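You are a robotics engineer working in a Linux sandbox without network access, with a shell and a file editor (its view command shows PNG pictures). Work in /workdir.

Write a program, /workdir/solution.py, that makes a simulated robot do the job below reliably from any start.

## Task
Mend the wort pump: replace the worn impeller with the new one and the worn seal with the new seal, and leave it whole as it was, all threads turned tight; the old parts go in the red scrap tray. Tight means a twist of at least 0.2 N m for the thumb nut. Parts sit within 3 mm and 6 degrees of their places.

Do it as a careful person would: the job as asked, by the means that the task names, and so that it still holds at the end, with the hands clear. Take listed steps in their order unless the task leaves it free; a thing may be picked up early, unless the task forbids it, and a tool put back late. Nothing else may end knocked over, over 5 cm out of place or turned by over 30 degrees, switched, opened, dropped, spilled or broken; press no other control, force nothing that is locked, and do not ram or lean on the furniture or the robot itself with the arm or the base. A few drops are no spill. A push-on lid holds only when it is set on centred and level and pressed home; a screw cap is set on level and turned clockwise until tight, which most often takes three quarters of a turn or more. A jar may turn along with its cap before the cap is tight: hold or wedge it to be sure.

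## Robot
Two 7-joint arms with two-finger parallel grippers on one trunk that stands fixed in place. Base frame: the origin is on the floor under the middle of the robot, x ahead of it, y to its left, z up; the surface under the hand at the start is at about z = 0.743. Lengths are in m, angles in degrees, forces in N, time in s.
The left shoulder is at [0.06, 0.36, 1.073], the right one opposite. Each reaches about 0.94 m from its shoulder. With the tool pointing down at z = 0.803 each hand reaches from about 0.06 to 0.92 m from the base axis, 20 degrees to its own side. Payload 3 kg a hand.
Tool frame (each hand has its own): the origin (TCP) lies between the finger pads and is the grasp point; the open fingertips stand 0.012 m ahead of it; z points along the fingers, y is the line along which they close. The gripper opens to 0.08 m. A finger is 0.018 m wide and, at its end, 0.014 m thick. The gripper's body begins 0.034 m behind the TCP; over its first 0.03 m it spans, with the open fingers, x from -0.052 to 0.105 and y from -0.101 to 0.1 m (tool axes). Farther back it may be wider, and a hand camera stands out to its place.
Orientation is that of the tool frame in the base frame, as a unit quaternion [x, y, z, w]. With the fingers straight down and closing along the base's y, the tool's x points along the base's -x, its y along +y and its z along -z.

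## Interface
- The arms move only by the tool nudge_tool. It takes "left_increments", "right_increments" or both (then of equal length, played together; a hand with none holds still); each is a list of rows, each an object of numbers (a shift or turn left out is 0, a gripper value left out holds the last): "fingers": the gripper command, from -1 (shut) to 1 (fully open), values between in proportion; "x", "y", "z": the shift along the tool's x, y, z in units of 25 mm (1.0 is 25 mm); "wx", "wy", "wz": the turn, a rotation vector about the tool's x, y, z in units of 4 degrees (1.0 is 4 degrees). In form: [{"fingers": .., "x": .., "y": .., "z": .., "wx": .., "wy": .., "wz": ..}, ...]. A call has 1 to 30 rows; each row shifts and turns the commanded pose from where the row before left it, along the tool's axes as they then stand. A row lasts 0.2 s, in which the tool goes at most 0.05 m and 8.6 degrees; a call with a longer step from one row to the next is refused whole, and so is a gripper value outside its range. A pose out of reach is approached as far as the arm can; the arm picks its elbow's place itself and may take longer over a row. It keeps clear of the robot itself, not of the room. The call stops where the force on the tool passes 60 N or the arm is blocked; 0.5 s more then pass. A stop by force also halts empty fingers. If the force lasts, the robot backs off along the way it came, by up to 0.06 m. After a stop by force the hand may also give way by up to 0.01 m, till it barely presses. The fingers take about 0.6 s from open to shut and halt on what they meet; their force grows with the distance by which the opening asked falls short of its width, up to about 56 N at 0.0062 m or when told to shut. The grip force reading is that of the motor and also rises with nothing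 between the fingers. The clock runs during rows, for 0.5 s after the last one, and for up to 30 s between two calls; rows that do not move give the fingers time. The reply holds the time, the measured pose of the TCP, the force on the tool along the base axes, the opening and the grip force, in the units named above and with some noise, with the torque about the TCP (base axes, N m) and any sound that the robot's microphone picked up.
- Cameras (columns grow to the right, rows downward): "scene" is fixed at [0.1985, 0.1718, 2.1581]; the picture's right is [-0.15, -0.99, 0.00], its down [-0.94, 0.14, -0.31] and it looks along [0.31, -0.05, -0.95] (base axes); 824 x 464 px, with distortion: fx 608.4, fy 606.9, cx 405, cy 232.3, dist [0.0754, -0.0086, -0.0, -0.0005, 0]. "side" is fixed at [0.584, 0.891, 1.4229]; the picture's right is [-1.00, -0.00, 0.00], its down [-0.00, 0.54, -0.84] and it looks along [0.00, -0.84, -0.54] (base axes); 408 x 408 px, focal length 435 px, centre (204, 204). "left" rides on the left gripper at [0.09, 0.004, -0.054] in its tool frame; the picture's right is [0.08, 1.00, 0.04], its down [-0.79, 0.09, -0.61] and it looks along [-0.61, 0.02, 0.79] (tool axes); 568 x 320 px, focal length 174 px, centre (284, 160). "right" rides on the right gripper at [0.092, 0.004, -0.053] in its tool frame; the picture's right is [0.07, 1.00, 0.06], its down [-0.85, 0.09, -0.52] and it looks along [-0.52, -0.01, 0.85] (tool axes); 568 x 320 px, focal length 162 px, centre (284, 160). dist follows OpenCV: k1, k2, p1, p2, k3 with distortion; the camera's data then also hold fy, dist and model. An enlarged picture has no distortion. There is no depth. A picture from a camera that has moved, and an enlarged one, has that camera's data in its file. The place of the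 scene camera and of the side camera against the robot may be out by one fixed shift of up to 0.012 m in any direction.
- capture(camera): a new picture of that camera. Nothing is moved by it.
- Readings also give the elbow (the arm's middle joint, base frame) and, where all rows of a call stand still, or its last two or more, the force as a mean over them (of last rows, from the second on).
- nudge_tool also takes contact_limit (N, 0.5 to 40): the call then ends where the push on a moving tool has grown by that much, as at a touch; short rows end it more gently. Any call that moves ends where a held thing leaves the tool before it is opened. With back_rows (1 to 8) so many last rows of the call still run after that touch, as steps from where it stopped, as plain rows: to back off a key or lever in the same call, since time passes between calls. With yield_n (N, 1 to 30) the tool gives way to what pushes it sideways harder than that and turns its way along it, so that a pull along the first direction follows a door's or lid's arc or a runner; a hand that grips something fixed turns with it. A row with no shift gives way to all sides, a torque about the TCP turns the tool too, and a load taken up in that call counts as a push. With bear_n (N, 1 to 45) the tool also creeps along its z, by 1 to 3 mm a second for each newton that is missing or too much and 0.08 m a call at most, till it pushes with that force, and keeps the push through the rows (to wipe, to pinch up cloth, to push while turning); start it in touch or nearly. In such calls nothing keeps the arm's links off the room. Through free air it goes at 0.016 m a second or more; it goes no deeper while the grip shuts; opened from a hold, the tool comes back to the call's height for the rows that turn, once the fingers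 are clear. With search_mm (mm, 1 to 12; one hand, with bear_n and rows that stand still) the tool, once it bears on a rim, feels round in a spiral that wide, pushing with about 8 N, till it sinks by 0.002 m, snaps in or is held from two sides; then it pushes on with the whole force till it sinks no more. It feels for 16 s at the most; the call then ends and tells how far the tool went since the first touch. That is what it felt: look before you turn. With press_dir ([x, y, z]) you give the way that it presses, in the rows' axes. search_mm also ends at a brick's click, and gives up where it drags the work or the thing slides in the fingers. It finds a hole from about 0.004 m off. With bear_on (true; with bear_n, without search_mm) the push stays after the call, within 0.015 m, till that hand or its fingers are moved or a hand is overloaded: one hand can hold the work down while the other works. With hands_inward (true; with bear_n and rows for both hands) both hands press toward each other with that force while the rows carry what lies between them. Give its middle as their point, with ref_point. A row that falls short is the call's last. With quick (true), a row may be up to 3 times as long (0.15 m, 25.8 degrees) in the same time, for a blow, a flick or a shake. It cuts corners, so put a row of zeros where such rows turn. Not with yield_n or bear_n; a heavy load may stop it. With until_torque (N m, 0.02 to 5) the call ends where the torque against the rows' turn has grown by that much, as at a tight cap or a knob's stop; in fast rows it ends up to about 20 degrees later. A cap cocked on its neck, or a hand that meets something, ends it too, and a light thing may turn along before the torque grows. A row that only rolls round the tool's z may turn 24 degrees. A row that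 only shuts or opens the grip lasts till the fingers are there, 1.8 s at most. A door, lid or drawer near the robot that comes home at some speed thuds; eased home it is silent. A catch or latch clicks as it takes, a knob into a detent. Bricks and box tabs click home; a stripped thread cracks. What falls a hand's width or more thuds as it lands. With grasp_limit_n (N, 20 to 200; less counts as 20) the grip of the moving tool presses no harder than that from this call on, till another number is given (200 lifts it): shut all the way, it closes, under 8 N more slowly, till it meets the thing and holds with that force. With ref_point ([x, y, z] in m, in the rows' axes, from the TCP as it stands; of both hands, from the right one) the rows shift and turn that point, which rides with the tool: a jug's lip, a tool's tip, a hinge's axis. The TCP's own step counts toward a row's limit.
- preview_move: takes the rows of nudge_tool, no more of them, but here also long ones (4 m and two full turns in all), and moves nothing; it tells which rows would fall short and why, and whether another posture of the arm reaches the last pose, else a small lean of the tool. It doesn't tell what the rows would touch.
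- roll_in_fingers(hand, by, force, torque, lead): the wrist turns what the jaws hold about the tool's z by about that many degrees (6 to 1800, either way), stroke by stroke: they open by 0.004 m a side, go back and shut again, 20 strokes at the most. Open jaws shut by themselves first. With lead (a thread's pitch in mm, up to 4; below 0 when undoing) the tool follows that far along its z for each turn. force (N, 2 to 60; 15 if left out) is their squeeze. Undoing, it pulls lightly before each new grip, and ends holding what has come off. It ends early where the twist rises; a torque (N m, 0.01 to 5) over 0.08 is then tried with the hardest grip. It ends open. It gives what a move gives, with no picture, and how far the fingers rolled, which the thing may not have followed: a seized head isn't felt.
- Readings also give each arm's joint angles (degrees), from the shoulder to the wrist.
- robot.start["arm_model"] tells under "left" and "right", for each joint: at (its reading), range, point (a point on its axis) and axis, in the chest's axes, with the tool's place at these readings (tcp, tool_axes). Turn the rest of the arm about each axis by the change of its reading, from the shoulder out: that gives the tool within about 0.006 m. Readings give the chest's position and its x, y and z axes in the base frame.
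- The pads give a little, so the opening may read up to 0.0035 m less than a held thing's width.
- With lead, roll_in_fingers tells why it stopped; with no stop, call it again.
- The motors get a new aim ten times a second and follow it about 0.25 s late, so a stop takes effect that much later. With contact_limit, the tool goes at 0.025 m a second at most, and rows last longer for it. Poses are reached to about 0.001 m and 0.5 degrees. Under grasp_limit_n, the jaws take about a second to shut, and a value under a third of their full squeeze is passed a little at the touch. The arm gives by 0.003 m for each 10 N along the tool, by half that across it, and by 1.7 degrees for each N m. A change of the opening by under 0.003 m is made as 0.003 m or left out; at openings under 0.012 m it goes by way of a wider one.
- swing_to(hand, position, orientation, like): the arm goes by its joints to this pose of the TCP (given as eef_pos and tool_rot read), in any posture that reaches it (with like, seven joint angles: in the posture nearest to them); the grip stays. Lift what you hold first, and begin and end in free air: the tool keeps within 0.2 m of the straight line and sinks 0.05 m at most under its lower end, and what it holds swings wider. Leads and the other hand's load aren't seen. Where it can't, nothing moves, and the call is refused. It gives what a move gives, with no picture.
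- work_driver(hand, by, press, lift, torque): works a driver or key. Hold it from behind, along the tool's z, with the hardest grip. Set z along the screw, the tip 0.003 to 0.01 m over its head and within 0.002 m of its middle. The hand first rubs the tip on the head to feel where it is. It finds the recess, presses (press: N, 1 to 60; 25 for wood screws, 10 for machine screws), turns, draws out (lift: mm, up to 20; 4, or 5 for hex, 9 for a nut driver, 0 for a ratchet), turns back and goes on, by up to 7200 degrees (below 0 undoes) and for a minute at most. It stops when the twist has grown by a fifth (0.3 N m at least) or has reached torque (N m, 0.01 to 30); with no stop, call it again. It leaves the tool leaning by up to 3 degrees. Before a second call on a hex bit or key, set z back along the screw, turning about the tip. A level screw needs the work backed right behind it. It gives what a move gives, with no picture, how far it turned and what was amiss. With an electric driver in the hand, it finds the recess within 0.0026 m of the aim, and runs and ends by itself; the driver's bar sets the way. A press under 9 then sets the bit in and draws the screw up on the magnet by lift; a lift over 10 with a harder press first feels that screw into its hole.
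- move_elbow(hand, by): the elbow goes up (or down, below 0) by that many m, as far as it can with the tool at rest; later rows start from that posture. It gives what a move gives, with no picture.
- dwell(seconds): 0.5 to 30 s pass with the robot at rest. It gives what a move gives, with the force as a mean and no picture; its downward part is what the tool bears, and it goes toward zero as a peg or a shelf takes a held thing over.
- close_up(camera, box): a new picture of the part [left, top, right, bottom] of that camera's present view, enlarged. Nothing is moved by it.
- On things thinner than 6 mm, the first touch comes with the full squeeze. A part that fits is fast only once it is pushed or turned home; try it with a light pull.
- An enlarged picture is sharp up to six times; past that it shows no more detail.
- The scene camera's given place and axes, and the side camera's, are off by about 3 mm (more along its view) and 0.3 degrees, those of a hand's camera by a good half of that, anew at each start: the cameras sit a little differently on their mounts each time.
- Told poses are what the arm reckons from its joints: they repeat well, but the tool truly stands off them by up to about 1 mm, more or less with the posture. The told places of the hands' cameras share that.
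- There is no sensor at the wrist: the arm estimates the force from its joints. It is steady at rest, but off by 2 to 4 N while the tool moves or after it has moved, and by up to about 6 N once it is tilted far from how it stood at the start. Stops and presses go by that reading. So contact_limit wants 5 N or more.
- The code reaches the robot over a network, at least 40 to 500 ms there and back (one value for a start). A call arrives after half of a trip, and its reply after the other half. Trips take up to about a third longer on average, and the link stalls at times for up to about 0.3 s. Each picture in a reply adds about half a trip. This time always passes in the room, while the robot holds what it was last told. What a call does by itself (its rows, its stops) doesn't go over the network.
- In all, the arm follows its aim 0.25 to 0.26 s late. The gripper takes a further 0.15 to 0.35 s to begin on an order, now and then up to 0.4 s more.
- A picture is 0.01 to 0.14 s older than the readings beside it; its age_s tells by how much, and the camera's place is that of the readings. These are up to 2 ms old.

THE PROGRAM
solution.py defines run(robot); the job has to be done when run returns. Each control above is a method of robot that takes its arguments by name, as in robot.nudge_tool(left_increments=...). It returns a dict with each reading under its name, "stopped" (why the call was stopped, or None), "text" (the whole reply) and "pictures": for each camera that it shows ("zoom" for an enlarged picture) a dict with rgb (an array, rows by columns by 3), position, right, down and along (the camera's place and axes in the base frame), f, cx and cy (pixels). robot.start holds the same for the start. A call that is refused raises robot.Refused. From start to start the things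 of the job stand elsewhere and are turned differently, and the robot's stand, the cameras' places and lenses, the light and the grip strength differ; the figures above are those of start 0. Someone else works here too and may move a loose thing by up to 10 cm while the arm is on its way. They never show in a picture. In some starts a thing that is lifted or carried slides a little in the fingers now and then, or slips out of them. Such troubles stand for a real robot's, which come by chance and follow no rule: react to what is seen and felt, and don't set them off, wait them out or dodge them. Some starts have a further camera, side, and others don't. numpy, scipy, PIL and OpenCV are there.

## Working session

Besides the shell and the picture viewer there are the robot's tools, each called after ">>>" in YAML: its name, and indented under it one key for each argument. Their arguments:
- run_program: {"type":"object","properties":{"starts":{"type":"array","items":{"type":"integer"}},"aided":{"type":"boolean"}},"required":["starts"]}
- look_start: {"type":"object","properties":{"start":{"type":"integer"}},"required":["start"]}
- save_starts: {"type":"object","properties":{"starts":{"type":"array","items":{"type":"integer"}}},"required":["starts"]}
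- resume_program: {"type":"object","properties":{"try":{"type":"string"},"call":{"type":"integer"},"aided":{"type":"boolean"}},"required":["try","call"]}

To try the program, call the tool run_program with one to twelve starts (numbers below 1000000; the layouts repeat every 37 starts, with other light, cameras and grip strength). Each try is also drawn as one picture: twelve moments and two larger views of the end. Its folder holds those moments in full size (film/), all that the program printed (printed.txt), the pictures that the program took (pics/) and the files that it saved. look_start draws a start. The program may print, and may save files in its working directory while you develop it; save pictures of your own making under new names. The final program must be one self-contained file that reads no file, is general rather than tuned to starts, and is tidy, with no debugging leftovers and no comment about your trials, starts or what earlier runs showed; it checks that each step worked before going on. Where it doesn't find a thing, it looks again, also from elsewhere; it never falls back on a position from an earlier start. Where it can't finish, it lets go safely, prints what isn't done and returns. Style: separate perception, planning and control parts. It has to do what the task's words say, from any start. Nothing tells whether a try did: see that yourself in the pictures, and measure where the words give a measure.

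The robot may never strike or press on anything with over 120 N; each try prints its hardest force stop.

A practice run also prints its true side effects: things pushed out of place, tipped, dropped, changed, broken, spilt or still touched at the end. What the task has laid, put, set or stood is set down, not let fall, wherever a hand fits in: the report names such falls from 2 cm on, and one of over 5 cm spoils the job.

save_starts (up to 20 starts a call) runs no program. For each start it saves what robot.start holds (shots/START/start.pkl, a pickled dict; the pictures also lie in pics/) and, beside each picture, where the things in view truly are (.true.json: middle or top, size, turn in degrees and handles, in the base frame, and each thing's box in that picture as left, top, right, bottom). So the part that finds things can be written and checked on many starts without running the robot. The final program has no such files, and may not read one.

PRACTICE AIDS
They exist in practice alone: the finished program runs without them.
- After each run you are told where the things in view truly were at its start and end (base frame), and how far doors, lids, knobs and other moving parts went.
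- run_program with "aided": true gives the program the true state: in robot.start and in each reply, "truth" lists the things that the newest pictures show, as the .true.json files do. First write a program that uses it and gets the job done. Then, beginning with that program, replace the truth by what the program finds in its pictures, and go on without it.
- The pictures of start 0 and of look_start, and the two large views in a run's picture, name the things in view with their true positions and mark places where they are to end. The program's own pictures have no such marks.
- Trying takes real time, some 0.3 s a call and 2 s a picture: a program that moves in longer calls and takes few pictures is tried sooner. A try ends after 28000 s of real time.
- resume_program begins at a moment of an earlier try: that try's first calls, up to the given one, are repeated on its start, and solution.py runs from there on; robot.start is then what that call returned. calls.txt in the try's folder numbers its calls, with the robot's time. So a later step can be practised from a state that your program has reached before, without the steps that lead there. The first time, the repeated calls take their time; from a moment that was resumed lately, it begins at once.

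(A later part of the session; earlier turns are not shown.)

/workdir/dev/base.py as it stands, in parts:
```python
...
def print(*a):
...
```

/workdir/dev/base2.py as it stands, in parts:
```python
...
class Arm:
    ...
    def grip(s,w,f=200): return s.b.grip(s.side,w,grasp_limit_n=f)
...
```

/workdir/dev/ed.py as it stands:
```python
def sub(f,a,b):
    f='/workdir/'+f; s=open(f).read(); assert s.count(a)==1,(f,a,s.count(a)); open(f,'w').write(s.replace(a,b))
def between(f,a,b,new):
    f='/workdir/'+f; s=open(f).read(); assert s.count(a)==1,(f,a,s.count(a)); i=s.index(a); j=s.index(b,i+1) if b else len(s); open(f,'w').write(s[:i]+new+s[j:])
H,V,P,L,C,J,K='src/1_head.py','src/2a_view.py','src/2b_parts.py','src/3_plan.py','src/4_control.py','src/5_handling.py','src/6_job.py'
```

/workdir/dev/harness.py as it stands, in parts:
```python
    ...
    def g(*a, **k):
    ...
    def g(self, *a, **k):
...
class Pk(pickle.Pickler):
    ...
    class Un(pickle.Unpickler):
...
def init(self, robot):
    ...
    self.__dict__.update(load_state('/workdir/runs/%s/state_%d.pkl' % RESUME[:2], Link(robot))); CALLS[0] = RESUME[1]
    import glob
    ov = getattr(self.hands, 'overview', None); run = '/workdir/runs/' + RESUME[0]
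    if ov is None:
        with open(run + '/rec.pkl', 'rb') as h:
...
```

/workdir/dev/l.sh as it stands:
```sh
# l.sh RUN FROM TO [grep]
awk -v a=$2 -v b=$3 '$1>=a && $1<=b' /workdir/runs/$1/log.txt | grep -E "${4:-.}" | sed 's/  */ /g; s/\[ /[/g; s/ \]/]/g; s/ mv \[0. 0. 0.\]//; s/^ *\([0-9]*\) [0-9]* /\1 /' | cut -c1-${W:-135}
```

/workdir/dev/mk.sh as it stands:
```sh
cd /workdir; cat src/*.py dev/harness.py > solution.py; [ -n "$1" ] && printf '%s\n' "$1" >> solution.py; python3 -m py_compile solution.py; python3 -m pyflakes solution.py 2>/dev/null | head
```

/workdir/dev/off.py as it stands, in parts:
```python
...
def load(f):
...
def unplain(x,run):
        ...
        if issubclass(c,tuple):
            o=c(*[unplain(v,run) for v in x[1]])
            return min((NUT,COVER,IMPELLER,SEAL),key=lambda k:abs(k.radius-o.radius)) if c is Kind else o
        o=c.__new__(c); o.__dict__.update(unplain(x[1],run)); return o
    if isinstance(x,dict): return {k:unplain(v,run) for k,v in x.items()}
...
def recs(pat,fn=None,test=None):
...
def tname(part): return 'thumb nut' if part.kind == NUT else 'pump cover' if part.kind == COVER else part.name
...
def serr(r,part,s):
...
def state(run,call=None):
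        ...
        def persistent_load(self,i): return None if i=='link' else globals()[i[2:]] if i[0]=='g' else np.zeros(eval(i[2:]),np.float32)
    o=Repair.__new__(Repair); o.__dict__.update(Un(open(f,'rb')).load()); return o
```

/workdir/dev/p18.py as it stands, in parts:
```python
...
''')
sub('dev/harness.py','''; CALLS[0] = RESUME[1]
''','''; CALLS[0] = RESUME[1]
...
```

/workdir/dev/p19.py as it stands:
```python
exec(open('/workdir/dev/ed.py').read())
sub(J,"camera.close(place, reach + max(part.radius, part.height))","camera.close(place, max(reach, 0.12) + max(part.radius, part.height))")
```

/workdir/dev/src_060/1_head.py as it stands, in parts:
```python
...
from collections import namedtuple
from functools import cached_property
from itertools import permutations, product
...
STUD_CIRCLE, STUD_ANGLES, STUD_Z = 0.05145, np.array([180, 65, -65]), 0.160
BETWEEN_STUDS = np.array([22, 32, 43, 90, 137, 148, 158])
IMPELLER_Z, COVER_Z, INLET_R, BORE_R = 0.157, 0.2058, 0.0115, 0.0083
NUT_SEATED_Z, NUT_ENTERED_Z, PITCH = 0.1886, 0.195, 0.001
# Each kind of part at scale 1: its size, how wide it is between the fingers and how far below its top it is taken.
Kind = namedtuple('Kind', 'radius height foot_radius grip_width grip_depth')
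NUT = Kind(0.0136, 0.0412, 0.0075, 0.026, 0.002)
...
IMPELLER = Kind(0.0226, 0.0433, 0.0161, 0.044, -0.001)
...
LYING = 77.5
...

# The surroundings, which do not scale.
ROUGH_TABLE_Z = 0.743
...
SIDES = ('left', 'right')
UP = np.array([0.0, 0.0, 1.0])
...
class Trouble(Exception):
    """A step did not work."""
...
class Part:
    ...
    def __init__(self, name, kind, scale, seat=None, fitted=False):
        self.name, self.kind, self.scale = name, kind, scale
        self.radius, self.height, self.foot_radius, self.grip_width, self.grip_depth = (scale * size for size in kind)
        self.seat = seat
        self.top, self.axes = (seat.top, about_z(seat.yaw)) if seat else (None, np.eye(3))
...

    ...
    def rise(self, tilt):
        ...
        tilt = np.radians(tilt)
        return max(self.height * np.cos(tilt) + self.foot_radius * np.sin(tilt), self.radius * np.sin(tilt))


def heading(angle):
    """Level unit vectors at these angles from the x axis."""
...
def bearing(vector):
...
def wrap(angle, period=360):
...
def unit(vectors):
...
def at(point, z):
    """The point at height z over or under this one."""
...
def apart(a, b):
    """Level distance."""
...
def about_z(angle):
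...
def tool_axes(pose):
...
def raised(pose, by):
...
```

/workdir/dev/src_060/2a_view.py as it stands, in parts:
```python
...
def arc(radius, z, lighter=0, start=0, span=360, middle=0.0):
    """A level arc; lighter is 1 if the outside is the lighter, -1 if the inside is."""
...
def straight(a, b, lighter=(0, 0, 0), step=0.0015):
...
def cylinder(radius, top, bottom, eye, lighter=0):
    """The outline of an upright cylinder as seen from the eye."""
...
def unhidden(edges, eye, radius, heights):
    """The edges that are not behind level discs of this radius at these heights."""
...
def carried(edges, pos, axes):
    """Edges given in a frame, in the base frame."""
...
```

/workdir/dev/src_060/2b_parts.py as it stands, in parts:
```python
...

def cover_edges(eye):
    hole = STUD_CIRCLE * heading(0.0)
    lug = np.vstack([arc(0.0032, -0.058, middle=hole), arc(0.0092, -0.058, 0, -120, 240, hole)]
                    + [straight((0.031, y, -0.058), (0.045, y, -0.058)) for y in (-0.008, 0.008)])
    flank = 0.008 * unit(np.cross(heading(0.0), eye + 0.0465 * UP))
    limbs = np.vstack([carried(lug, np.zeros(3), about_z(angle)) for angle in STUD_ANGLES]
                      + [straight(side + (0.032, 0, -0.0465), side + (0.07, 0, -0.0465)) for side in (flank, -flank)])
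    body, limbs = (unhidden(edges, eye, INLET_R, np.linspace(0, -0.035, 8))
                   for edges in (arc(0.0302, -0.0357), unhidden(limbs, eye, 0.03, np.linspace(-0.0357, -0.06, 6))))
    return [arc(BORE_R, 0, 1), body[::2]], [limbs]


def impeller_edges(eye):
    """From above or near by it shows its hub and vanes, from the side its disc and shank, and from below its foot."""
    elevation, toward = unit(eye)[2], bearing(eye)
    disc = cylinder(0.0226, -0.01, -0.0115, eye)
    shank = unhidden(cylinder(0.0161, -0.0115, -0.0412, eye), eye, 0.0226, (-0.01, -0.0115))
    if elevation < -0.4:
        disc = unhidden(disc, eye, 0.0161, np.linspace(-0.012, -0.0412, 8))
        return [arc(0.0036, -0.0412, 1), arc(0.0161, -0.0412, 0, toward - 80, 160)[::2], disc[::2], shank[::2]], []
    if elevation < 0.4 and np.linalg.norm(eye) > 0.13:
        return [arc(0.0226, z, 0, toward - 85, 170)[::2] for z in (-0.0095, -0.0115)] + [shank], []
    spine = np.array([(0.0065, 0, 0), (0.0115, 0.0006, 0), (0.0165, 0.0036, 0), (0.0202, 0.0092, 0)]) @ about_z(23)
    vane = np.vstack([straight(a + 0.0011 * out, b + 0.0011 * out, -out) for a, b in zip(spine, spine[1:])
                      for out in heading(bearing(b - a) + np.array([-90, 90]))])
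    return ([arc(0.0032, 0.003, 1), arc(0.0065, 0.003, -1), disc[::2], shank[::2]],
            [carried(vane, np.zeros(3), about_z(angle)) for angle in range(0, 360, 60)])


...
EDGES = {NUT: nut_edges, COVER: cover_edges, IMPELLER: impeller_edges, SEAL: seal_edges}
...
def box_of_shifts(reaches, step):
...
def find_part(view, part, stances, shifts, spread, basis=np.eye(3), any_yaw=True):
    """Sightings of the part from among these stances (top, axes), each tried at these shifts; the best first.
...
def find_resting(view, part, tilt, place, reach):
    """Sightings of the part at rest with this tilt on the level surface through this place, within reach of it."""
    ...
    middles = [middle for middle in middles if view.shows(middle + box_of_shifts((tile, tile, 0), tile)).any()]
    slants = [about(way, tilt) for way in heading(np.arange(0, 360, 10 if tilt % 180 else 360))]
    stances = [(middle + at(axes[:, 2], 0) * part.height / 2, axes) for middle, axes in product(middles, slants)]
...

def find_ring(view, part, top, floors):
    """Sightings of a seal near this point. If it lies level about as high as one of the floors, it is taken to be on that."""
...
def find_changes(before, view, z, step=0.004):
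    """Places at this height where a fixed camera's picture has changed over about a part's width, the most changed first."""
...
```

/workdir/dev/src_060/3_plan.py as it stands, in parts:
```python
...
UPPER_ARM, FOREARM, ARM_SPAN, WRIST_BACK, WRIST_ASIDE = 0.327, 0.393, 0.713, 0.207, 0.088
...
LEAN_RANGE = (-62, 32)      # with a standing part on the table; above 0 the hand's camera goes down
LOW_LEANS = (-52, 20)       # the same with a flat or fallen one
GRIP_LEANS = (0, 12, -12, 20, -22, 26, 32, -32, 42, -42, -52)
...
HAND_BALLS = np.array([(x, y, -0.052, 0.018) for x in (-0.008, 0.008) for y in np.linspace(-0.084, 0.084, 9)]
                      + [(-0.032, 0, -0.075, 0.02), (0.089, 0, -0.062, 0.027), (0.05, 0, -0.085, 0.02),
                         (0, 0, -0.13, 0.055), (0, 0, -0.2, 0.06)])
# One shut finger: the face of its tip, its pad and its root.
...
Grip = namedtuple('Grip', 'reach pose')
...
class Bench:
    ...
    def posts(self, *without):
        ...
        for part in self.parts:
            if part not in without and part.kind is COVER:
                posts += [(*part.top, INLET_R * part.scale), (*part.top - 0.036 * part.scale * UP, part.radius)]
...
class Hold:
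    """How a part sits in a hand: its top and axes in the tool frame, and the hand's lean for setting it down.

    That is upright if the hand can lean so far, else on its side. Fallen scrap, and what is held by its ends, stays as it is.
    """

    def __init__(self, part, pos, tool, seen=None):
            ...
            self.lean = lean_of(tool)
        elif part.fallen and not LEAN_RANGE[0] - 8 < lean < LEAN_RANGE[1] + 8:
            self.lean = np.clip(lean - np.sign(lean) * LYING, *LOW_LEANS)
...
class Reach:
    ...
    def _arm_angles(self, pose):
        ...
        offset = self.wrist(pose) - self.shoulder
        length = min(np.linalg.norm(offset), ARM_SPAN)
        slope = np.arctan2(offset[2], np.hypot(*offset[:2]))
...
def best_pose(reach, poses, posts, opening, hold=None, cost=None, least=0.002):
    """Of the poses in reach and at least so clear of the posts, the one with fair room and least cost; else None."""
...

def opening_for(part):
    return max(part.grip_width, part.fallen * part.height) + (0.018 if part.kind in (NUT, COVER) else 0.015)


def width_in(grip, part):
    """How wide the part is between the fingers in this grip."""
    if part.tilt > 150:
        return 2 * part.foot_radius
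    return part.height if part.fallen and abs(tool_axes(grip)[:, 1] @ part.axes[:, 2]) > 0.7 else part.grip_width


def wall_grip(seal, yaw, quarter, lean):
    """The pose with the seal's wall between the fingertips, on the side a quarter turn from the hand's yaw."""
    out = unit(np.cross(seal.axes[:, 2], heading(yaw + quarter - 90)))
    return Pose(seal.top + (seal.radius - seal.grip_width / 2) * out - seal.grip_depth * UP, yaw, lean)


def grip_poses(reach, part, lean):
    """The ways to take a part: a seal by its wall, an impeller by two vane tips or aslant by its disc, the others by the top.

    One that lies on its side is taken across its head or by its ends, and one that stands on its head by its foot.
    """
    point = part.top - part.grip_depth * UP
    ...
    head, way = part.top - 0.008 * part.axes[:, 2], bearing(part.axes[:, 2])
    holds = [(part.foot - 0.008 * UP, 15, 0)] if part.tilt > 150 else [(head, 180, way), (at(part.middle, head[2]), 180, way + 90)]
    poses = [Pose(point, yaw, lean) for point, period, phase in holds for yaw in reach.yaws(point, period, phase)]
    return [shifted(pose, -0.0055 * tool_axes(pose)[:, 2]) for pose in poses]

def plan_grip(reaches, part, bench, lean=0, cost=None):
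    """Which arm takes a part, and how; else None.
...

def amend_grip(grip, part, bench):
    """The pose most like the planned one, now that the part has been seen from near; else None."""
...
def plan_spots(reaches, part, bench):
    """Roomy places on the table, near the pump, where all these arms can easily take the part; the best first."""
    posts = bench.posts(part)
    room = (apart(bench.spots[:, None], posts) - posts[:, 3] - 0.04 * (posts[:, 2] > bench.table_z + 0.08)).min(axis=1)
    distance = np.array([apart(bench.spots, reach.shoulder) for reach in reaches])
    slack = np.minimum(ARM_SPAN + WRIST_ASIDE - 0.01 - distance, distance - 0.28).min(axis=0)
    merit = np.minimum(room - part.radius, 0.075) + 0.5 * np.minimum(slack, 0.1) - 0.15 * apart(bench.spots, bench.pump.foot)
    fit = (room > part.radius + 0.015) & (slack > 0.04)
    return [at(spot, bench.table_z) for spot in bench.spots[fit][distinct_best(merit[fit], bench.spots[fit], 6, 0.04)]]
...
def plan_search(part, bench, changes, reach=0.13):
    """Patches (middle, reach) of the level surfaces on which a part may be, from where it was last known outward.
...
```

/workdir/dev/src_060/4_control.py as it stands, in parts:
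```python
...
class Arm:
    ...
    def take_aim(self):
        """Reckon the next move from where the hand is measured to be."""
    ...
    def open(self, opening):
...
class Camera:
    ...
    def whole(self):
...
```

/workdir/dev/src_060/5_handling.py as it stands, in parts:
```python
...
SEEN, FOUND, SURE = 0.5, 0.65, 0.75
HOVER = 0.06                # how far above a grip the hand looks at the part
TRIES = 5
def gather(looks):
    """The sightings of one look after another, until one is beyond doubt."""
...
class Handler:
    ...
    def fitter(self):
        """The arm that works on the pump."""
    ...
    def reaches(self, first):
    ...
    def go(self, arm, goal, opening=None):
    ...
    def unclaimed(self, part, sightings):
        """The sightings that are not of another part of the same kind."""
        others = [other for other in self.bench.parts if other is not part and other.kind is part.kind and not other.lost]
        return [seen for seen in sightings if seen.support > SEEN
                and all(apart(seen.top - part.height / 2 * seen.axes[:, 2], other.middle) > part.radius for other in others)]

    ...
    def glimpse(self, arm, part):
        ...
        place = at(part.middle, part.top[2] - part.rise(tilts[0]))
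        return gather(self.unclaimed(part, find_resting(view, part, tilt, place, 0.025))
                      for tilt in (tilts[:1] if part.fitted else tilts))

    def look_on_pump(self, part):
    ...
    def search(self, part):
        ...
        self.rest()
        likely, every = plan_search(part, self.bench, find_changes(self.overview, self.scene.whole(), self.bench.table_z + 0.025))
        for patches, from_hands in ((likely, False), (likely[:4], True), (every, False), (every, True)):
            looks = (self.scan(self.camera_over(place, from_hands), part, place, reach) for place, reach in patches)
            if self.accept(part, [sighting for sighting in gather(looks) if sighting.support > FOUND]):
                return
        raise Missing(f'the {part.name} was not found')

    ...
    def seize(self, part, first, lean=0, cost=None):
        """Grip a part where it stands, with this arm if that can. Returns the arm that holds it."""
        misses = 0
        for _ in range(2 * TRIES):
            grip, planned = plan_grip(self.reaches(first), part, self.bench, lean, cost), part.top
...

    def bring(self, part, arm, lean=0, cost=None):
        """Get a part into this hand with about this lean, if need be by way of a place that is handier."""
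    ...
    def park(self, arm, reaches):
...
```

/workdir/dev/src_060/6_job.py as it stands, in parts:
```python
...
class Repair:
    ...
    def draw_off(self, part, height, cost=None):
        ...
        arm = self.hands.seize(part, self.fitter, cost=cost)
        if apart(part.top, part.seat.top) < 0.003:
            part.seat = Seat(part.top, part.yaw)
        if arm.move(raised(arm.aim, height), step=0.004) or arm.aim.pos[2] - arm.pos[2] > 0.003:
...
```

View /workdir/view/a.png

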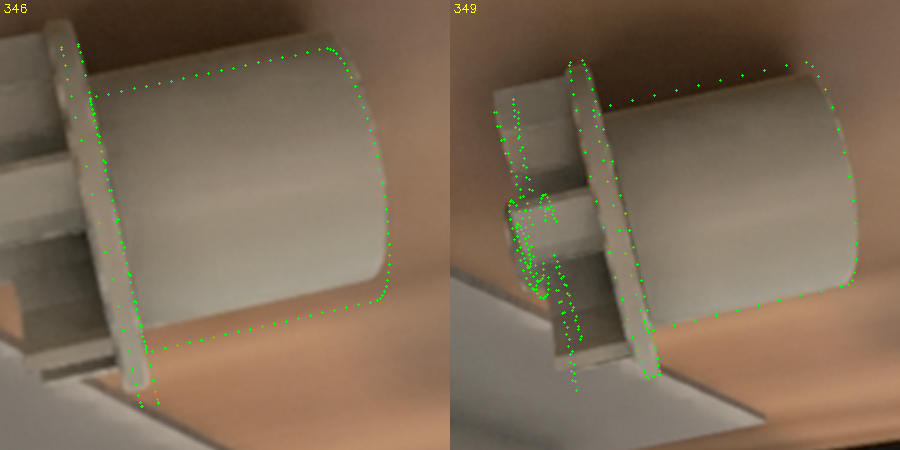

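```bash
cd /workdir && cat > dev/t_side.py <<'E'
exec(open('/workdir/dev/off.py').read())
R=[r for r in recs('060_start31',['find_resting'],test=lambda r:r['call']>328 and r['name']=='new impeller' and r['args'][2]==LYING and r['args'][4]<0.03)]
R+=[r for r in recs('057_start25',['find_resting'],test=lambda r:r['call']>269 and 'impeller' in r['name'] and r['args'][2]==LYING and r['args'][4]<0.03)][:3]
print([r['id'] for r in R])
def make(RS,F,D0,D1,dense):
    def impeller_edges(eye):
        elevation, toward = unit(eye)[2], bearing(eye)
        shank = unhidden(cylinder(RS, D1, F, eye), eye, 0.0226, (-0.01, D1))
        return [arc(0.0226, z, 0, toward - 80, 160)[::dense] for z in (D0, D1)] + [shank[shank[:,0,2]<D1-1e-4] if dense==3 else shank], []
    return impeller_edges
for a in [(0.0161,-0.0412,-0.0095,-0.0115,2),(0.0155,-0.0412,-0.0095,-0.0115,2),(0.015,-0.0412,-0.0095,-0.0115,2),(0.0155,-0.0412,-0.009,-0.0115,2),(0.0155,-0.0407,-0.009,-0.0115,2),(0.0155,-0.0412,-0.009,-0.0115,3),(0.0155,-0.0407,-0.009,-0.0115,3),(0.0158,-0.0407,-0.009,-0.0115,3)]:
    EDGES[IMPELLER]=make(*a); out=[]
    for r in R[:8]:
        s=find_resting(*r['args'])[0]; out.append('%.2f/%.1f'%(s.support,np.linalg.norm(serr(r,r['args'][1],s)[0][:2])))
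    print(a,' '.join(out))
E
python3 dev/t_side.py
```

```text
['060s31/346', '060s31/349', '060s31/394', '060s31/398', '060s31/451', '060s31/535', '060s31/537', '060s31/539', '060s31/567', '057s25/358', '057s25/360', '057s25/362']
(0.0161, -0.0412, -0.0095, -0.0115, 2) 0.59/1.9 0.65/1.9 0.69/1.1 0.65/1.6 0.44/490.1 0.50/302.5 0.47/298.0 0.51/292.0
(0.0155, -0.0412, -0.0095, -0.0115, 2) 0.76/2.1 0.83/1.9 0.84/1.3 0.81/1.6 0.49/494.6 0.46/304.8 0.52/297.7 0.47/292.0
(0.015, -0.0412, -0.0095, -0.0115, 2) 0.70/2.1 0.66/2.3 0.60/1.5 0.64/2.0 0.44/489.3 0.45/304.3 0.48/297.1 0.46/291.4
(0.0155, -0.0412, -0.009, -0.0115, 2) 0.71/1.9 0.88/1.9 0.95/1.3 0.87/1.7 0.48/494.9 0.47/304.7 0.50/297.6 0.57/288.8
(0.0155, -0.0407, -0.009, -0.0115, 2) 0.84/2.2 0.90/2.2 0.85/1.4 0.88/1.9 0.46/489.4 0.45/300.3 0.50/297.4 0.54/289.1
(0.0155, -0.0412, -0.009, -0.0115, 3) 0.91/1.6 0.90/1.8 0.97/1.3 0.85/1.7 0.50/494.6 0.54/304.7 0.51/297.4 0.59/288.7
(0.0155, -0.0407, -0.009, -0.0115, 3) 0.87/2.0 0.82/2.3 0.88/1.4 0.80/2.3 0.51/494.6 0.57/303.9 0.58/297.6 0.56/293.3
(0.0158, -0.0407, -0.009, -0.0115, 3) 0.90/1.8 0.81/2.1 0.91/1.3 0.71/2.0 0.49/489.3 0.52/300.8 0.55/297.5 0.53/292.9
```

```bash
cd /workdir && cat > dev/p20.py <<'E'
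exec(open('/workdir/dev/ed.py').read())
# model
between(H,"Kind = namedtuple('Kind'","# The surroundings","""Kind = namedtuple('Kind', 'radius height top_radius foot_radius grip_width grip_depth')
NUT = Kind(0.0136, 0.0412, 0.0136, 0.0075, 0.026, 0.002)
COVER = Kind(0.073, 0.0665, 0.0127, 0.037, 0.023, 0.0152)
IMPELLER = Kind(0.0226, 0.0433, 0.0226, 0.0161, 0.044, -0.001)
SEAL = Kind(0.030, 0.005, 0.030, 0.030, 0.005, -0.0078)
# The tilts in which each kind comes to rest: upright, on its side and on its head.
LYING = 77.5
TILTS = {NUT: (0, LYING, 180), IMPELLER: (0, LYING, 180), COVER: (0, 117), SEAL: (0,)}

""")
sub(H,"IMPELLER_Z, COVER_Z, INLET_R, BORE_R = 0.157, 0.2058, 0.0115, 0.0083","IMPELLER_Z, COVER_Z, INLET_R, BORE_R, LUG_R = 0.157, 0.2058, 0.0115, 0.0083, 0.0092")
sub(H,"""        self.radius, self.height, self.foot_radius, self.grip_width, self.grip_depth = (scale * size for size in kind)
""","""        self.radius, self.height, self.top_radius, self.foot_radius, self.grip_width, self.grip_depth = scale * np.array(kind)
""")
sub(H,"self.foot_radius * np.sin(tilt), self.radius * np.sin(tilt))","self.foot_radius * np.sin(tilt), self.top_radius * np.sin(tilt))")
# outlines
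between(P,"def cover_edges(eye):","    spine = np.array",'''def cover_edges(eye):
    """From above it shows the inlet's bore, and from below the drum's mouth."""
    hole, z = STUD_CIRCLE * heading(0.0), -0.058 if eye[2] > -0.06 else -0.0665
    lug = np.vstack([arc(0.0032, z, middle=hole), arc(LUG_R, z, 0, -120, 240, hole)]
                    + [straight((0.031, y, z), (0.045, y, z)) for y in (-0.008, 0.008)])
    flank = 0.008 * unit(np.cross(heading(0.0), eye + 0.053 * UP))
    limbs = np.vstack([carried(lug, np.zeros(3), about_z(angle)) for angle in STUD_ANGLES]
                      + [straight(side + (0.032, 0, -0.053), side + (0.07, 0, -0.053)) for side in (flank, -flank)])
    inlet, limbs = (unhidden(edges, eye, 0.03, np.linspace(-0.0357, -0.066, 7))
                    for edges in (cylinder(INLET_R, 0, -0.0357, eye), limbs))
    if unit(eye)[2] < 0.1:
        return [inlet[::2], cylinder(0.03, -0.0357, -0.0665, eye)[::2]] + [arc(0.0255, z, 1)] * (z < -0.06), [limbs]
    body, limbs = (unhidden(edges, eye, INLET_R, np.linspace(0, -0.035, 8)) for edges in (arc(0.0302, -0.0357), limbs))
    return [arc(BORE_R, 0, 1), body[::2]], [limbs]


def impeller_edges(eye):
    """From above it shows its hub and vanes, from the side its disc and shank, and from below its foot."""
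    elevation, toward = unit(eye)[2], bearing(eye)
    disc = cylinder(0.0226, -0.01, -0.0115, eye)
    shank = unhidden(cylinder(0.0155, -0.0116, -0.0412, eye), eye, 0.0226, (-0.01, -0.0115))
    if elevation < -0.4:
        disc = unhidden(disc, eye, 0.0155, np.linspace(-0.012, -0.0412, 8))
        return [arc(0.0036, -0.0412, 1), arc(0.0155, -0.0412, 0, toward - 80, 160)[::2], disc[::2], shank[::2]], []
    if elevation < (0.4 if np.linalg.norm(eye) > 0.13 else 0.2):
        return [arc(0.0226, z, 0, toward - 80, 160)[::3] for z in (-0.009, -0.0115)] + [shank[shank[:, 0, 2] < -0.012]], []
''')
sub(P,"np.arange(0, 360, 10 if tilt % 180 else 360)","np.arange(0, 360, 6 if tilt % 180 else 360)")
sub(P,'''def find_ring(view''','''def find_drawn(view, part):
    """Sightings of a part that was drawn some way out of its seat and stuck there."""
    stances = [(part.seat.top + rise * UP, np.eye(3)) for rise in np.arange(0.008, 0.05, 0.003)]
    return find_part(view, part, stances, box_of_shifts((0.002, 0.002, 0), 0.001), (0.001, 0.001, 0.003, 2, 2, 3))


def find_ring(view''')
E
python3 dev/p20.py && cat > dev/t_cmp.py <<'E'
import sys
exec(open('/workdir/dev/off.py').read())
new=dict(EDGES); g=dict(globals()); exec(open('/workdir/dev/src_060/2b_parts.py').read(),g); old=g['EDGES']
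from collections import defaultdict
res=defaultdict(list)
for pat in ('057*','060*'):
  for r in recs(pat,['find_resting','find_held'],test=lambda r:r['name'] in('cover','new impeller','worn impeller') and (r['fn']=='find_held' or (r['args'][2]==0 and r['args'][4]<0.03))):
    part=r['args'][1]; part.top_radius=part.radius
    if tname(part) not in r['fresh'] or r['out'][0].support<0.4: continue
    e,t=serr(r,part,r['out'][0])
    if np.linalg.norm(e)>8 or len(res[r['fn'],r['name']])>22: continue
    row=[]
    for E in (old,new):
        EDGES.update(E); s=globals()[r['fn']](*r['args'])[0]; row+=[s.support,np.linalg.norm(serr(r,part,s)[0]),abs(wrap(bearing(s.axes[:,0])-t['yaw']-(23 if part.kind is IMPELLER else 0),60))]
    res[r['fn'],r['name']].append(row)
for k,v in res.items(): v=np.array(v); print(k,len(v),v.mean(0).round(2),v.min(0).round(2)[[0,3]],v.max(0).round(1)[[1,2,4,5]])
E
python3 dev/t_cmp.py
```

```text
Traceback (most recent call last):
  File "/workdir/dev/t_cmp.py", line 7, in <module>
    for r in recs(pat,['find_resting','find_held'],test=lambda r:r['name'] in('cover','new impeller','worn impeller') and (r['fn']=='find_held' or (r['args'][2]==0 and r['args'][4]<0.03))):
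             ~~~~^^^^^^^^^^^^^^^^^^^^^^^^^^^^^^^^^^^^^^^^^^^^^^^^^^^^^^^^^^^^^^^^^^^^^^^^^^^^^^^^^^^^^^^^^^^^^^^^^^^^^^^^^^^^^^^^^^^^^^^^^^^^^^^^^^^^^^^^^^^^^^^^^^^^^^^^^^^^^^^^^^^^^^^^^^^
  File "<string>", line 72, in recs
  File "<string>", line 61, in unplain
  File "<string>", line 61, in <genexpr>
  File "<string>", line 59, in unplain
  File "<string>", line 60, in unplain
  File "<string>", line 57, in unplain
TypeError: Kind.__new__() missing 1 required positional argument: 'grip_depth'
```

```bash
cd /workdir && python3 - <<'E'
exec(open('/workdir/dev/ed.py').read())
sub('dev/off.py',"""            o=c(*[unplain(v,run) for v in x[1]])
            return min((NUT,COVER,IMPELLER,SEAL),key=lambda k:abs(k.radius-o.radius)) if c is Kind else o
        o=c.__new__(c); o.__dict__.update(unplain(x[1],run)); return o""","""            return min((NUT,COVER,IMPELLER,SEAL),key=lambda k:abs(k.radius-x[1][0])) if c is Kind else c(*[unplain(v,run) for v in x[1]])
        o=c.__new__(c); o.__dict__.update(unplain(x[1],run))
        if c is Part: o.__dict__.update(zip(Kind._fields,o.scale*np.array(o.kind)))
        return o""")
sub('dev/off.py',"o.__dict__.update(Un(open(f,'rb')).load()); return o","""o.__dict__.update(Un(open(f,'rb')).load())
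    for p in o.parts.values(): p.__dict__.update(zip(Kind._fields,p.scale*np.array(p.kind)))
    return o""")
sub('dev/harness.py',"    import glob\n","    import glob\n    for p in self.parts.values(): p.__dict__.update(zip(Kind._fields, p.scale * np.array(p.kind)))\n")
E
python3 dev/t_cmp.py
```

```text
('find_resting', 'cover') 23 [0.82 1.19 0.4  0.84 1.16 0.35] [0.62 0.62] [2.2 1.2 2.3 0.9]
('find_held', 'cover') 23 [0.87 1.38 0.3  0.87 1.38 0.3 ] [0.68 0.68] [3. 1. 3. 1.]
('find_resting', 'worn impeller') 23 [0.79 1.92 4.3  0.79 1.94 3.67] [0.47 0.47] [ 6.5 10.2  6.5  9. ]
('find_held', 'worn impeller') 23 [0.56 2.53 8.29 0.64 4.16 6.82] [0.37 0.34] [11.2 25.2 16.4 24.6]
('find_resting', 'new impeller') 22 [0.83 0.95 0.5  0.81 0.95 0.5 ] [0.68 0.65] [2.8 0.9 2.8 0.9]
('find_held', 'new impeller') 19 [0.67 1.62 0.6  0.71 2.12 0.47] [0.5  0.55] [3.1 1.8 3.6 1.5]
```

```bash
cd /workdir && cat > dev/p21.py <<'E'
exec(open('/workdir/dev/ed.py').read())
sub(P,"if elevation < (0.4 if np.linalg.norm(eye) > 0.13 else 0.2):","if elevation < (0.4 if np.linalg.norm(eye) > 0.119 else -0.05):")
# planning
sub(L,"LOW_LEANS = (-52, 20) ","LOW_LEANS = (-45, 20) ")
sub(L,"""                      + [(-0.032, 0, -0.075, 0.02), (0.089, 0, -0.062, 0.027), (0.05, 0, -0.085, 0.02),
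                         (0, 0, -0.13, 0.055), (0, 0, -0.2, 0.06)])""","""                      + [(-0.042, y, -0.058, 0.014) for y in (-0.005, 0.012)]
                      + [(0.089, 0, -0.062, 0.027), (0.05, 0, -0.085, 0.02), (0, 0, -0.13, 0.055), (0, 0, -0.2, 0.06)])""")
sub(L,"""            if part not in without and part.kind is COVER:""","""            if part not in without and part.kind is COVER and not part.fallen:""")
sub(L,"""    That is upright if the hand can lean so far, else on its side. Fallen scrap, and what is held by its ends, stays as it is.
""","""    That is upright if the hand can lean so far, else on its side; the cover rocks upright from halfway there.
    Fallen scrap, and what is held by its ends, stays as it is.
""")
sub(L,"""        elif part.fallen and not LEAN_RANGE[0] - 8""","""        elif part.fallen and part.kind is COVER:
            self.lean = np.clip(lean, *LOW_LEANS)
        elif part.fallen and not LEAN_RANGE[0] - 8""")
between(L,"def opening_for(part):","def wall_grip",'''def opening_for(part):
    if part.kind is COVER:
        return part.grip_width + 0.018
    return max(part.grip_width, part.fallen * part.height) + (0.018 if part.kind is NUT else 0.015)


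def width_in(grip, part):
    """How wide the part is between the fingers in this grip."""
    if not part.fallen:
        return part.grip_width
    if part.kind is COVER:
        return 2 * LUG_R * part.scale
    if part.tilt > 150:
        return 2 * part.foot_radius
    return part.height if abs(tool_axes(grip)[:, 1] @ part.axes[:, 2]) > 0.7 else part.grip_width


''')
sub(L,"""    One that lies on its side is taken across its head or by its ends, and one that stands on its head by its foot.
""","""    One that lies on its side is taken across its head or by its ends, one that stands on its head by its foot,
    and a fallen cover by its highest lug.
""")
sub(L,"""    holds = [(part.foot - 0.008 * UP, 15, 0)] if part.tilt > 150 else [(head, 180, way), (at(part.middle, head[2]), 180, way + 90)]
""","""    if part.kind is COVER:
        lugs = part.foot + part.scale * (STUD_CIRCLE * heading(STUD_ANGLES) + 0.004 * UP) @ part.axes.T
        holds = [(lugs[lugs[:, 2].argmax()] - 0.006 * UP, 180, way)]
    elif part.tilt > 150:
        holds = [(part.foot - 0.008 * UP, 15, 0)]
    else:
        holds = [(head, 180, way), (at(part.middle, head[2]), 180, way + 90)]
""")
between(L,"def plan_grip(","def amend_grip",'''def plan_grip(reaches, part, bench, lean, cost, failed):
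    """Which arm takes a part, and how, with a yaw unlike those that failed; else None.

    If it can be: so that a fallen part can be turned up, with room to spare, with this lean and by the first arm.
    """
    posts, tilts = bench.posts(part), [35 if part.kind is COVER else part.tilt - 65] * int(part.fallen) + [np.inf]
    for tilt, least, more, reach in product(tilts, (0.007, 0.002, -0.002), GRIP_LEANS, reaches):
        poses = [pose for pose in grip_poses(reach, part, lean + more)
                 if Hold(part, pose.pos, tool_axes(pose)).tilt < tilt and all(abs(pose.yaw - yaw) > 25 for yaw in failed)]
        pose = best_pose(reach, poses, posts, opening_for(part), cost=None if part.fallen else cost, least=least)
        if pose:
            return Grip(reach, pose)
    return None


''')
sub(L,"length = min(np.linalg.norm(offset), ARM_SPAN)","length = np.clip(np.linalg.norm(offset), 0.1, ARM_SPAN)")
E
python3 dev/p21.py; grep -n "TEXT\|TROUBLE\|REFUSED" runs/060_start31/log.txt | cut -c1-260 | head; sh dev/l.sh 060_start36 255 420 | head -40
```

```text
63: 328  647 TROUBLE the new impeller slipped out of the fingers
86: 595 1623 REFUSED swing_to was refused: NaN is not a number from -1000 to 1000 {'hand': 'left', 'position': [0.020193809762271742, 0.27169027372887367, 0.8797091836734694], 'orien
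87: 596 2014 TEXT left hand out of reach, approached as far as the arm can: row 6 (row 6: the arm would meet the robot's body; short by 0.011 m and 2.0 degrees)
88: 596 2014 TROUBLE the left hand was stopped on its way: out of reach
90: 599 2017 REFUSED swing_to was refused: NaN is not a number from -1000 to 1000 {'hand': 'left', 'position': [0.020193809762271742, 0.27169027372887367, 0.8797091836734694], 'orien
91: 600 2020 TEXT left hand out of reach, approached as far as the arm can: row 2 (row 2: the arm would meet the robot's body; short by 0.01 m and 2.0 degrees)
92: 600 2020 TROUBLE the left hand was stopped on its way: out of reach
94: 603 2024 REFUSED swing_to was refused: NaN is not a number from -1000 to 1000 {'hand': 'left', 'position': [0.020193809762271742, 0.27169027372887367, 0.8797091836734694], 'orien
95: 604 2025 TEXT left hand out of reach, approached as far as the arm can: row 2 (row 2: the arm would meet the robot's body; short by 0.011 m and 2.0 degrees)
96: 604 2025 TROUBLE the left hand was stopped on its way: out of reach
258 accept True nut 3 [0.47 0.066 0.76] tilt 0/0 ERR [-0.9 0. 0.2] mv [-0.4 1. 0.] confirm 0.97
258 ===== take the cover off
262 accept True cover [0.692 0.019 0.909] tilt 0/0 ERR [0.5 0.1 0.8] dy 0.2 mv [0. 0.6 0.] confirm 0.72
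266 gauge l y-100 l0 w22.5 cover [0.691 0.019 0.909] tilt 0/0 ERR [-0.6 -0.5 0.8] dy 0.3 sup 0.75
266 grasp True l y-100 l0 w22.5 cover [0.691 0.019 0.909] tilt 0/0 ERR [-0.6 -0.5 0.8] dy 0.3 
270 gauge l y-100 l0 w22.6 cover [0.486 0.245 0.833] tilt 0/0 ERR [-0.3 -1.4 0.6] dy 0.2 sup 0.94
277 accept True cover [0.486 0.245 0.773] tilt 0/0 ERR [0.8 -1.1 0.6] dy 0.0 mv [0.4 0.4 0.] confirm 0.89
277 ===== scrap the worn impeller
281 accept True worn impeller [0.692 0.019 0.872] tilt 0/0 ERR [-0.4 -0.3 0.4] dy -11.0 confirm 0.82
286 gauge l y-58 l0 w42.3 worn impeller [0.691 0.019 0.872] tilt 0/0 ERR [-0.6 -0.4 0.4] dy -11.0 sup 0.50
286 grasp True l y-58 l0 w42.3 worn impeller [0.691 0.019 0.872] tilt 0/0 ERR [-0.6 -0.4 0.4] dy -11.0 
287 !SLID worn impeller [0.3 0.8 22.7] [2.2 0.2 45.4] tilt 0 2
287 TROUBLE the worn impeller slipped out of the fingers
296 accept False worn impeller [0.691 0.019 0.872] tilt 0/2 ERR [0.4 -1.4 -41.6] dy -10.0 look_on_pump 0.00
303 accept False worn impeller [0.692 0.018 0.937] tilt 0/2 ERR [0.9 -1.6 23.1] dy -10.1 search 0.00
314 accept True worn impeller [0.773 0.018 0.772] tilt 77/2 ERR [81.9 -1.7 -142.2] dy -12.5 mv [60.8 3.3 -181.9] search 0.85
314 ===== scrap the worn impeller
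322 accept False worn impeller [0.773 0.018 0.772] tilt 77/2 ERR [81.9 -1.7 -142.2] dy -12.5 search 0.00
335 accept False worn impeller [0.773 0.018 0.772] tilt 77/2 ERR [81.9 -1.7 -142.2] dy -12.5 search 0.00
341 accept True worn impeller [0.703 0.023 0.888] tilt 0/2 ERR [12.1 2.7 -26.1] dy -2.0 mv [-49.4 0.9 132.7] search 0.79
344 accept False worn impeller [0.703 0.023 0.888] tilt 0/2 ERR [12.1 2.7 -26.1] dy -2.0 confirm 0.00
348 grasp False r y130 l0 w57.6 worn impeller [0.703 0.023 0.888] tilt 0/1 ERR [12.1 3.7 -22.1] dy -2.0 
350 accept False worn impeller [0.703 0.023 0.888] tilt 0/1 ERR [12.1 3.7 -22.1] dy -2.0 confirm 0.00
354 grasp False r y130 l0 w57.6 worn impeller [0.703 0.023 0.888] tilt 0/1 ERR [12.1 3.7 -22.1] dy -2.0 
365 accept False worn impeller [0.691 0.019 0.872] tilt 0/1 ERR [0.4 -0.4 -37.6] dy -10.0 look_on_pump 0.00
374 accept True worn impeller [0.681 -0.036 0.772] tilt 78/1 ERR [-10. -54.9 -138.2] dy -4.0 mv [-12.1 -40.6 -132.7] search 0.70
381 accept False worn impeller [0.691 0.019 0.872] tilt 0/1 ERR [0.4 -0.4 -37.6] dy -10.0 look_on_pump 0.00
390 accept False worn impeller [0.681 -0.036 0.772] tilt 78/1 ERR [-10. -54.9 -138.2] dy -4.0 search 0.00
411 accept True worn impeller [0.711 -0.022 0.772] tilt 77/1 ERR [19.8 -41.4 -138.2] dy -9.0 mv [5.6 10.5 0.] search 0.69
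419 accept False worn impeller [0.691 0.019 0.872] tilt 0/1 ERR [0.4 -0.4 -37.6] dy -10.0 look_on_pump 0.00
```

```bash
cd /workdir && cat > dev/p22.py <<'E'
exec(open('/workdir/dev/ed.py').read())
sub(H,"from functools import cached_property","from functools import cached_property, partial")
sub(P,"""    return find_part(view, part, stances, box_of_shifts((0.002, 0.002, 0), 0.001), (0.001, 0.001, 0.003, 2, 2, 3))
""","""    sightings = find_part(view, part, stances, box_of_shifts((0.002, 0.002, 0), 0.001), (0.001, 0.001, 0.003, 2, 2, 3))
    return [sighting for sighting in sightings if sighting.top[2] > part.seat.top[2] + 0.005]
""")
sub(J,"""        return gather(self.unclaimed(part, find_resting(view, part, tilt, place, 0.025))
                      for tilt in (tilts[:1] if part.fitted else tilts))
""","""        finders = [partial(find_resting, tilt=tilt, place=place, reach=0.025) for tilt in tilts]
        return gather(self.unclaimed(part, find(view, part)) for find in ([finders[0], find_drawn] if part.fitted else finders))
""")
sub(J,"""        likely, every = plan_search(part, self.bench, find_changes(self.overview, self.scene.whole(), self.bench.table_z + 0.025))
        for patches, from_hands in ((likely, False), (likely[:4], True), (every, False), (every, True)):
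            looks = (self.scan(self.camera_over(place, from_hands), part, place, reach) for place, reach in patches)
            if self.accept(part, [sighting for sighting in gather(looks) if sighting.support > FOUND]):
                return
""","""        changes = find_changes(self.overview, self.scene.whole(), self.bench.table_z + 0.025) if part.lost else []
        likely, every = plan_search(part, self.bench, changes)
        passes = ((likely, False), (likely[:4], True), (every, False), (every, True))
        for patches, from_hands in passes if len(self.mirages) < 3 * TRIES else ():
            looks = (self.scan(self.camera_over(place, from_hands), part, place, reach) for place, reach in patches)
            if self.accept(part, [sighting for sighting in gather(looks) if sighting.support > FOUND]):
                return
""")
sub(J,'''        """The sightings that are not of another part of the same kind."""''','''        """The fair sightings over the table that are not of another part of the same kind."""''')
sub(J,"""if seen.support > SEEN
""","""if seen.support > SEEN and apart(self.bench.spots, seen.top).min() < 0.15
""")
between(J,"        misses = 0\n","    def bring",'''        misses, failed = 0, []
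        for _ in range(2 * TRIES):
            grip, planned = plan_grip(self.reaches(first), part, self.bench, lean, cost, failed), part.top
            if grip:
                arm = self.arms[grip.reach.side]
                self.go(arm, raised(grip.pose, HOVER), opening_for(part))
            if not grip or misses == 2 or not (self.confirm(arm, part) or part.fitted):
                self.mirages.append(planned)
                part.lost, misses, failed = True, 0, failed if grip else []
                self.search(part)
            elif np.linalg.norm(planned - part.top) < 0.015:
                pose = amend_grip(grip, part, self.bench)
                if pose and self.grasp(arm, part, pose):
                    return arm
                misses, failed = misses + 1, failed + [grip.pose.yaw]
        raise Trouble(f'the {part.name} could not be gripped')

''')
sub(K,"        if apart(part.top, part.seat.top) < 0.003:\n            part.seat","        if np.linalg.norm(part.top - part.seat.top) < 0.003:\n            part.seat")
sub(L,'''    """Roomy places on the table, near the pump, where all these arms can easily take the part; the best first."""''','''    """Roomy places on the table, near the pump, where all these arms can easily take the part; the best first.

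    The way there should not lead over another loose part.
    """''')
sub(L,"""    fit = (room >""","""    ways = np.linspace(bench.pump.foot, bench.spots, 15)
    merit -= 0.02 * sum(apart(ways, other.middle).min(axis=0) < part.radius + other.radius + 0.01
                        for other in bench.parts if other is not part and not other.fitted)
    fit = (room >""")
E
python3 dev/p22.py; cat > dev/x1.py <<'E'
RESUME = ('060_start35', 263, 'take the cover off'); UNTIL = 'take the cover off'; CAP[:] = [300, 15]
def remove_cover(self):
    h, p = self.hands, self.parts['cover']
    if p.fitted:
        CALLS[0] = 274
        for a in h.arms.values(): a.take_aim()
        p.top, p.fitted, p.lost, p.felt = self.fitter.pos, False, True, False
        h.recover()
    h.bring(p, self.fitter, cost=self.cover_grip_cost); h.park(self.fitter, [self.fitter.reach])
    n = self.parts['nut 1']; h.bring(n, self.fitter); h.park(self.fitter, [self.fitter.reach])
Repair.remove_cover = remove_cover
E
sh dev/mk.sh "$(cat dev/x1.py)"
```

```text
(no output)
```

>>> resume_program:
  try: "060_start35"
  call: 274
  aided: true

```text
start 35: the program ran to its end; ended at 508 s after 33 calls; force stops 0; side effects: none; picture: runs/063_start35/film.png
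truly, at the start (base frame, m): new impeller middle [0.639, 0.376, 0.755], turned -79.0 degrees; new seal middle [0.616, 0.493, 0.752], turned -143.0 degrees; pump cover middle [0.693, 0.252, 0.916], turned -77.0 degrees; thumb nut middle [0.745, 0.246, 0.913], turned -111.0 degrees; thumb nut middle [0.68, 0.311, 0.911], turned -77.0 degrees; thumb nut middle [0.648, 0.224, 0.911], turned 78.0 degrees; scrap tray top [0.73, -0.018, 0.736], turned -76.0 degrees
truly, at the end (base frame, m): 
Setback: the left hand was stopped on its way: out of reach.
Setback: the left hand was stopped on its way: out of reach.
Setback: the left hand was stopped on its way: out of reach.
Setback: the left hand was stopped on its way: out of reach.
Setback: the left hand was stopped on its way: out of reach.
Setback: the left hand was stopped on its way: out of reach.
Setback: the left hand was stopped on its way: out of reach.
Setback: the left hand was stopped on its way: out of reach.
Not done: take the cover off.
```

```bash
cd /workdir && W=260 sh dev/l.sh 063_start35 0 999 | head -12; head -12 runs/063_start35/raw.txt | cut -c1-200
```

```text
263 ===== take the cover off
282 accept True cover [0.501 0.21 0.76] tilt 117 mv [-43.2 -29.6 -245.1] search 0.81
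285 accept True cover [0.499 0.212 0.76] tilt 117 mv [-1.8 2.4 0.] confirm 0.67
289 gauge l y-203 l42 w19.7 cover [0.498 0.211 0.76] tilt 117 sup 0.80
289 grasp True l y-203 l42 w19.7 cover [0.498 0.211 0.76] tilt 117 
291 TEXT left hand out of reach, approached as far as the arm can: row 9 (row 9: joint 4, 7 at its end (1 is at the shoulder); short by 0.018 m and 8.0 degrees)
291 TROUBLE the left hand was stopped on its way: out of reach
292 TEXT left hand out of reach, approached as far as the arm can: row 3 (row 3: joint 4, 7 at its end (1 is at the shoulder); short by 0.005 m and 0.0 degrees)
293 TEXT left hand out of reach, approached as far as the arm can: row 1 (row 1: joint 4, 7 at its end (1 is at the shoulder); short by 0.017 m and 8.0 degrees)
293 TROUBLE the left hand was stopped on its way: out of reach
294 TEXT left hand out of reach, approached as far as the arm can: row 4 (row 4: joint 4, 7 at its end (1 is at the shoulder); short by 0.005 m and 0.0 degrees)
295 TEXT left hand out of reach, approached as far as the arm can: row 1 (row 1: joint 4, 7 at its end (1 is at the shoulder); short by 0.018 m and 8.0 degrees)
275 l n=1 dz=0.0 wz=0 f= [] p=[0.5725, 0.2268, 0.9895] F=[2.8, -0.6, 0.1] T=-0.17 w=0.0 q=[ 11   3   3 -62] 
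276 l n=1 dz=0.0 wz=0 f=-0.8 [200] p=[0.5725, 0.227, 0.9895] F=[2.9, -0.6, 0.0] T=-0.17 w=0.0082 q=[ 11   3   3 -62] 
277 l n=4 dz=-60.0 wz=0 f= [] p=[0.5726, 0.2271, 1.0495] F=[1.7, 0.8, -1.0] T=0.04 w=0.0082 q=[ 11  -2   4 -63] 
278 l n=1 dz=-21.8 wz=0 f= [] p=[0.5728, 0.227, 1.071] F=[0.2, 0.3, -1.5] T=-0.02 w=0.0082 q=[ 11  -3   4 -63] 
280 l n=2 dz=0.5 wz=-0 f= [] p=[0.2808, 0.5997, 1.1223] F=[2.1, -0.5, 0.0] T=-0.06 w=0.0082 q=[-48 -42   0 -48] 
284 l n=5 dz=76.7 wz=-0 f=0.060 [] p=[0.5021, 0.2114, 0.8804] F=[-0.2, 0.2, -1.1] T=-0.18 w=0.0422 q=[   1   29   20 -176] 
286 l n=3 dz=19.8 wz=-0 f= [] p=[0.4986, 0.2104, 0.8559] F=[0.7, -0.9, -0.4] T=-0.04 w=0.0422 q=[   1   31   20 -175] 
287 l n=9 dz=26.0 wz=0 f= [7] p=[0.499, 0.2109, 0.8212] F=[0.1, -0.1, 0.2] T=-0.16 w=0.0422 q=[   2   35   19 -175] 
288 l n=1 dz=0.0 wz=0 f=-1.0 [200] p=[0.499, 0.2107, 0.8213] F=[0.0, 0.2, 0.5] T=-0.1 w=0.0197 q=[   2   35   19 -174] 
290 l n=2 dz=-18.8 wz=0 f= [] p=[0.4994, 0.2105, 0.8467] F=[1.3, 0.2, -4.3] T=-0.01 w=0.0197 q=[   1   32   20 -175] 
291 l n=12 dz=6.5 wz=0 f= [] p=[0.3723, 0.2146, 0.8464] F=[3.1, -0.2, -2.6] T=-0.04 w=0.0197 q=[ -45    9   81 -210] 
292 l n=16 dz=-56.0 wz=-0 f= [] p=[0.3735, 0.2127, 0.8529] F=[2.3, -0.2, -2.2] T=-0.07 w=0.0197 q=[ -55    8   92 -210] 
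```

```bash
cd /workdir && python3 - <<'E'
exec(open('/workdir/dev/off.py').read())
s=pickle.load(open('shots/35/start.pkl','rb'))
for side in SIDES:
  m=s['arm_model'][side]
  for k,v in m.items(): print(side,k,np.round(v,3).tolist())
print(s['chest position'])
E
ls dev
```

```text
left at [-2.18, -47.81, -3.37, 146.44, -2.62, 81.24, -4.3]
left range [[-164.0, 164.0], [-99.0, 99.0], [-164.0, 164.0], [6.0, 174.0], [-164.0, 164.0], [-33.0, 179.0], [-209.0, 119.0]]
left point [[0.06, 0.36, 0.0], [0.06, 0.36, 0.0], [-0.174, 0.351, 0.212], [-0.119, 0.358, 0.273], [0.272, 0.39, 0.297], [0.272, 0.39, 0.297], [0.36, 0.396, 0.19]]
left axis [[0.0, 0.0, -1.0], [-0.038, 0.999, 0.0], [0.74, 0.028, -0.672], [-0.078, 0.996, -0.044], [-0.986, -0.07, 0.151], [-0.071, 0.998, 0.002], [-0.001, -0.002, 1.0]]
base.py
base2.py
c1.py
devhead.py
dims.py
e1.py
e10.py
e11.py
e12.py
e13.py
e14.py
e15.py
e16.py
e17.py
e18.py
e19.py
e2.py
e20.py
e3.py
e4.py
e5.py
e6.py
e7.py
e8.py
e9.py
ed.py
f1.py
f2.py
harness.py
l.sh
lg.sh
mk.sh
mont.py
off.py
p1.py
p10.py
p11.py
p12.py
p13.py
p14.py
p15.py
p16.py
p17.py
p18.py
p19.py
p2.py
p20.py
p21.py
p22.py
p3.py
p4.py
p5.py
p6.py
p7.py
p8.py
p9.py
pic.py
pr.sh
r.sh
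reach.py
s.sh
sl.py
src_039
src_044
src_050
src_056
src_057
src_060
summ.py
t1.py
t10.py
t2.py
t3.py
t4.py
t5.py
t6.py
t60.py
t61.py
t62.py
t63.py
t64.py
t65.py
t66.py
t7.py
t8.py
t9.py
t_cmp.py
t_col.py
t_cover.py
t_side.py
tile.py
tq.py
x1.py
x2.pyTraceback (most recent call last):
  File "<stdin>", line 5, in <module>
    return _wrapfunc(a, 'round', decimals=decimals, out=out)
    return _wrapit(obj, method, *args, **kwds)
    result = getattr(arr, method)(*args, **kwds)
numpy._core._exceptions._UFuncOutputCastingError: Cannot cast ufunc 'multiply' output from dtype('float64') to dtype('bool') with casting rule 'same_kind'
```

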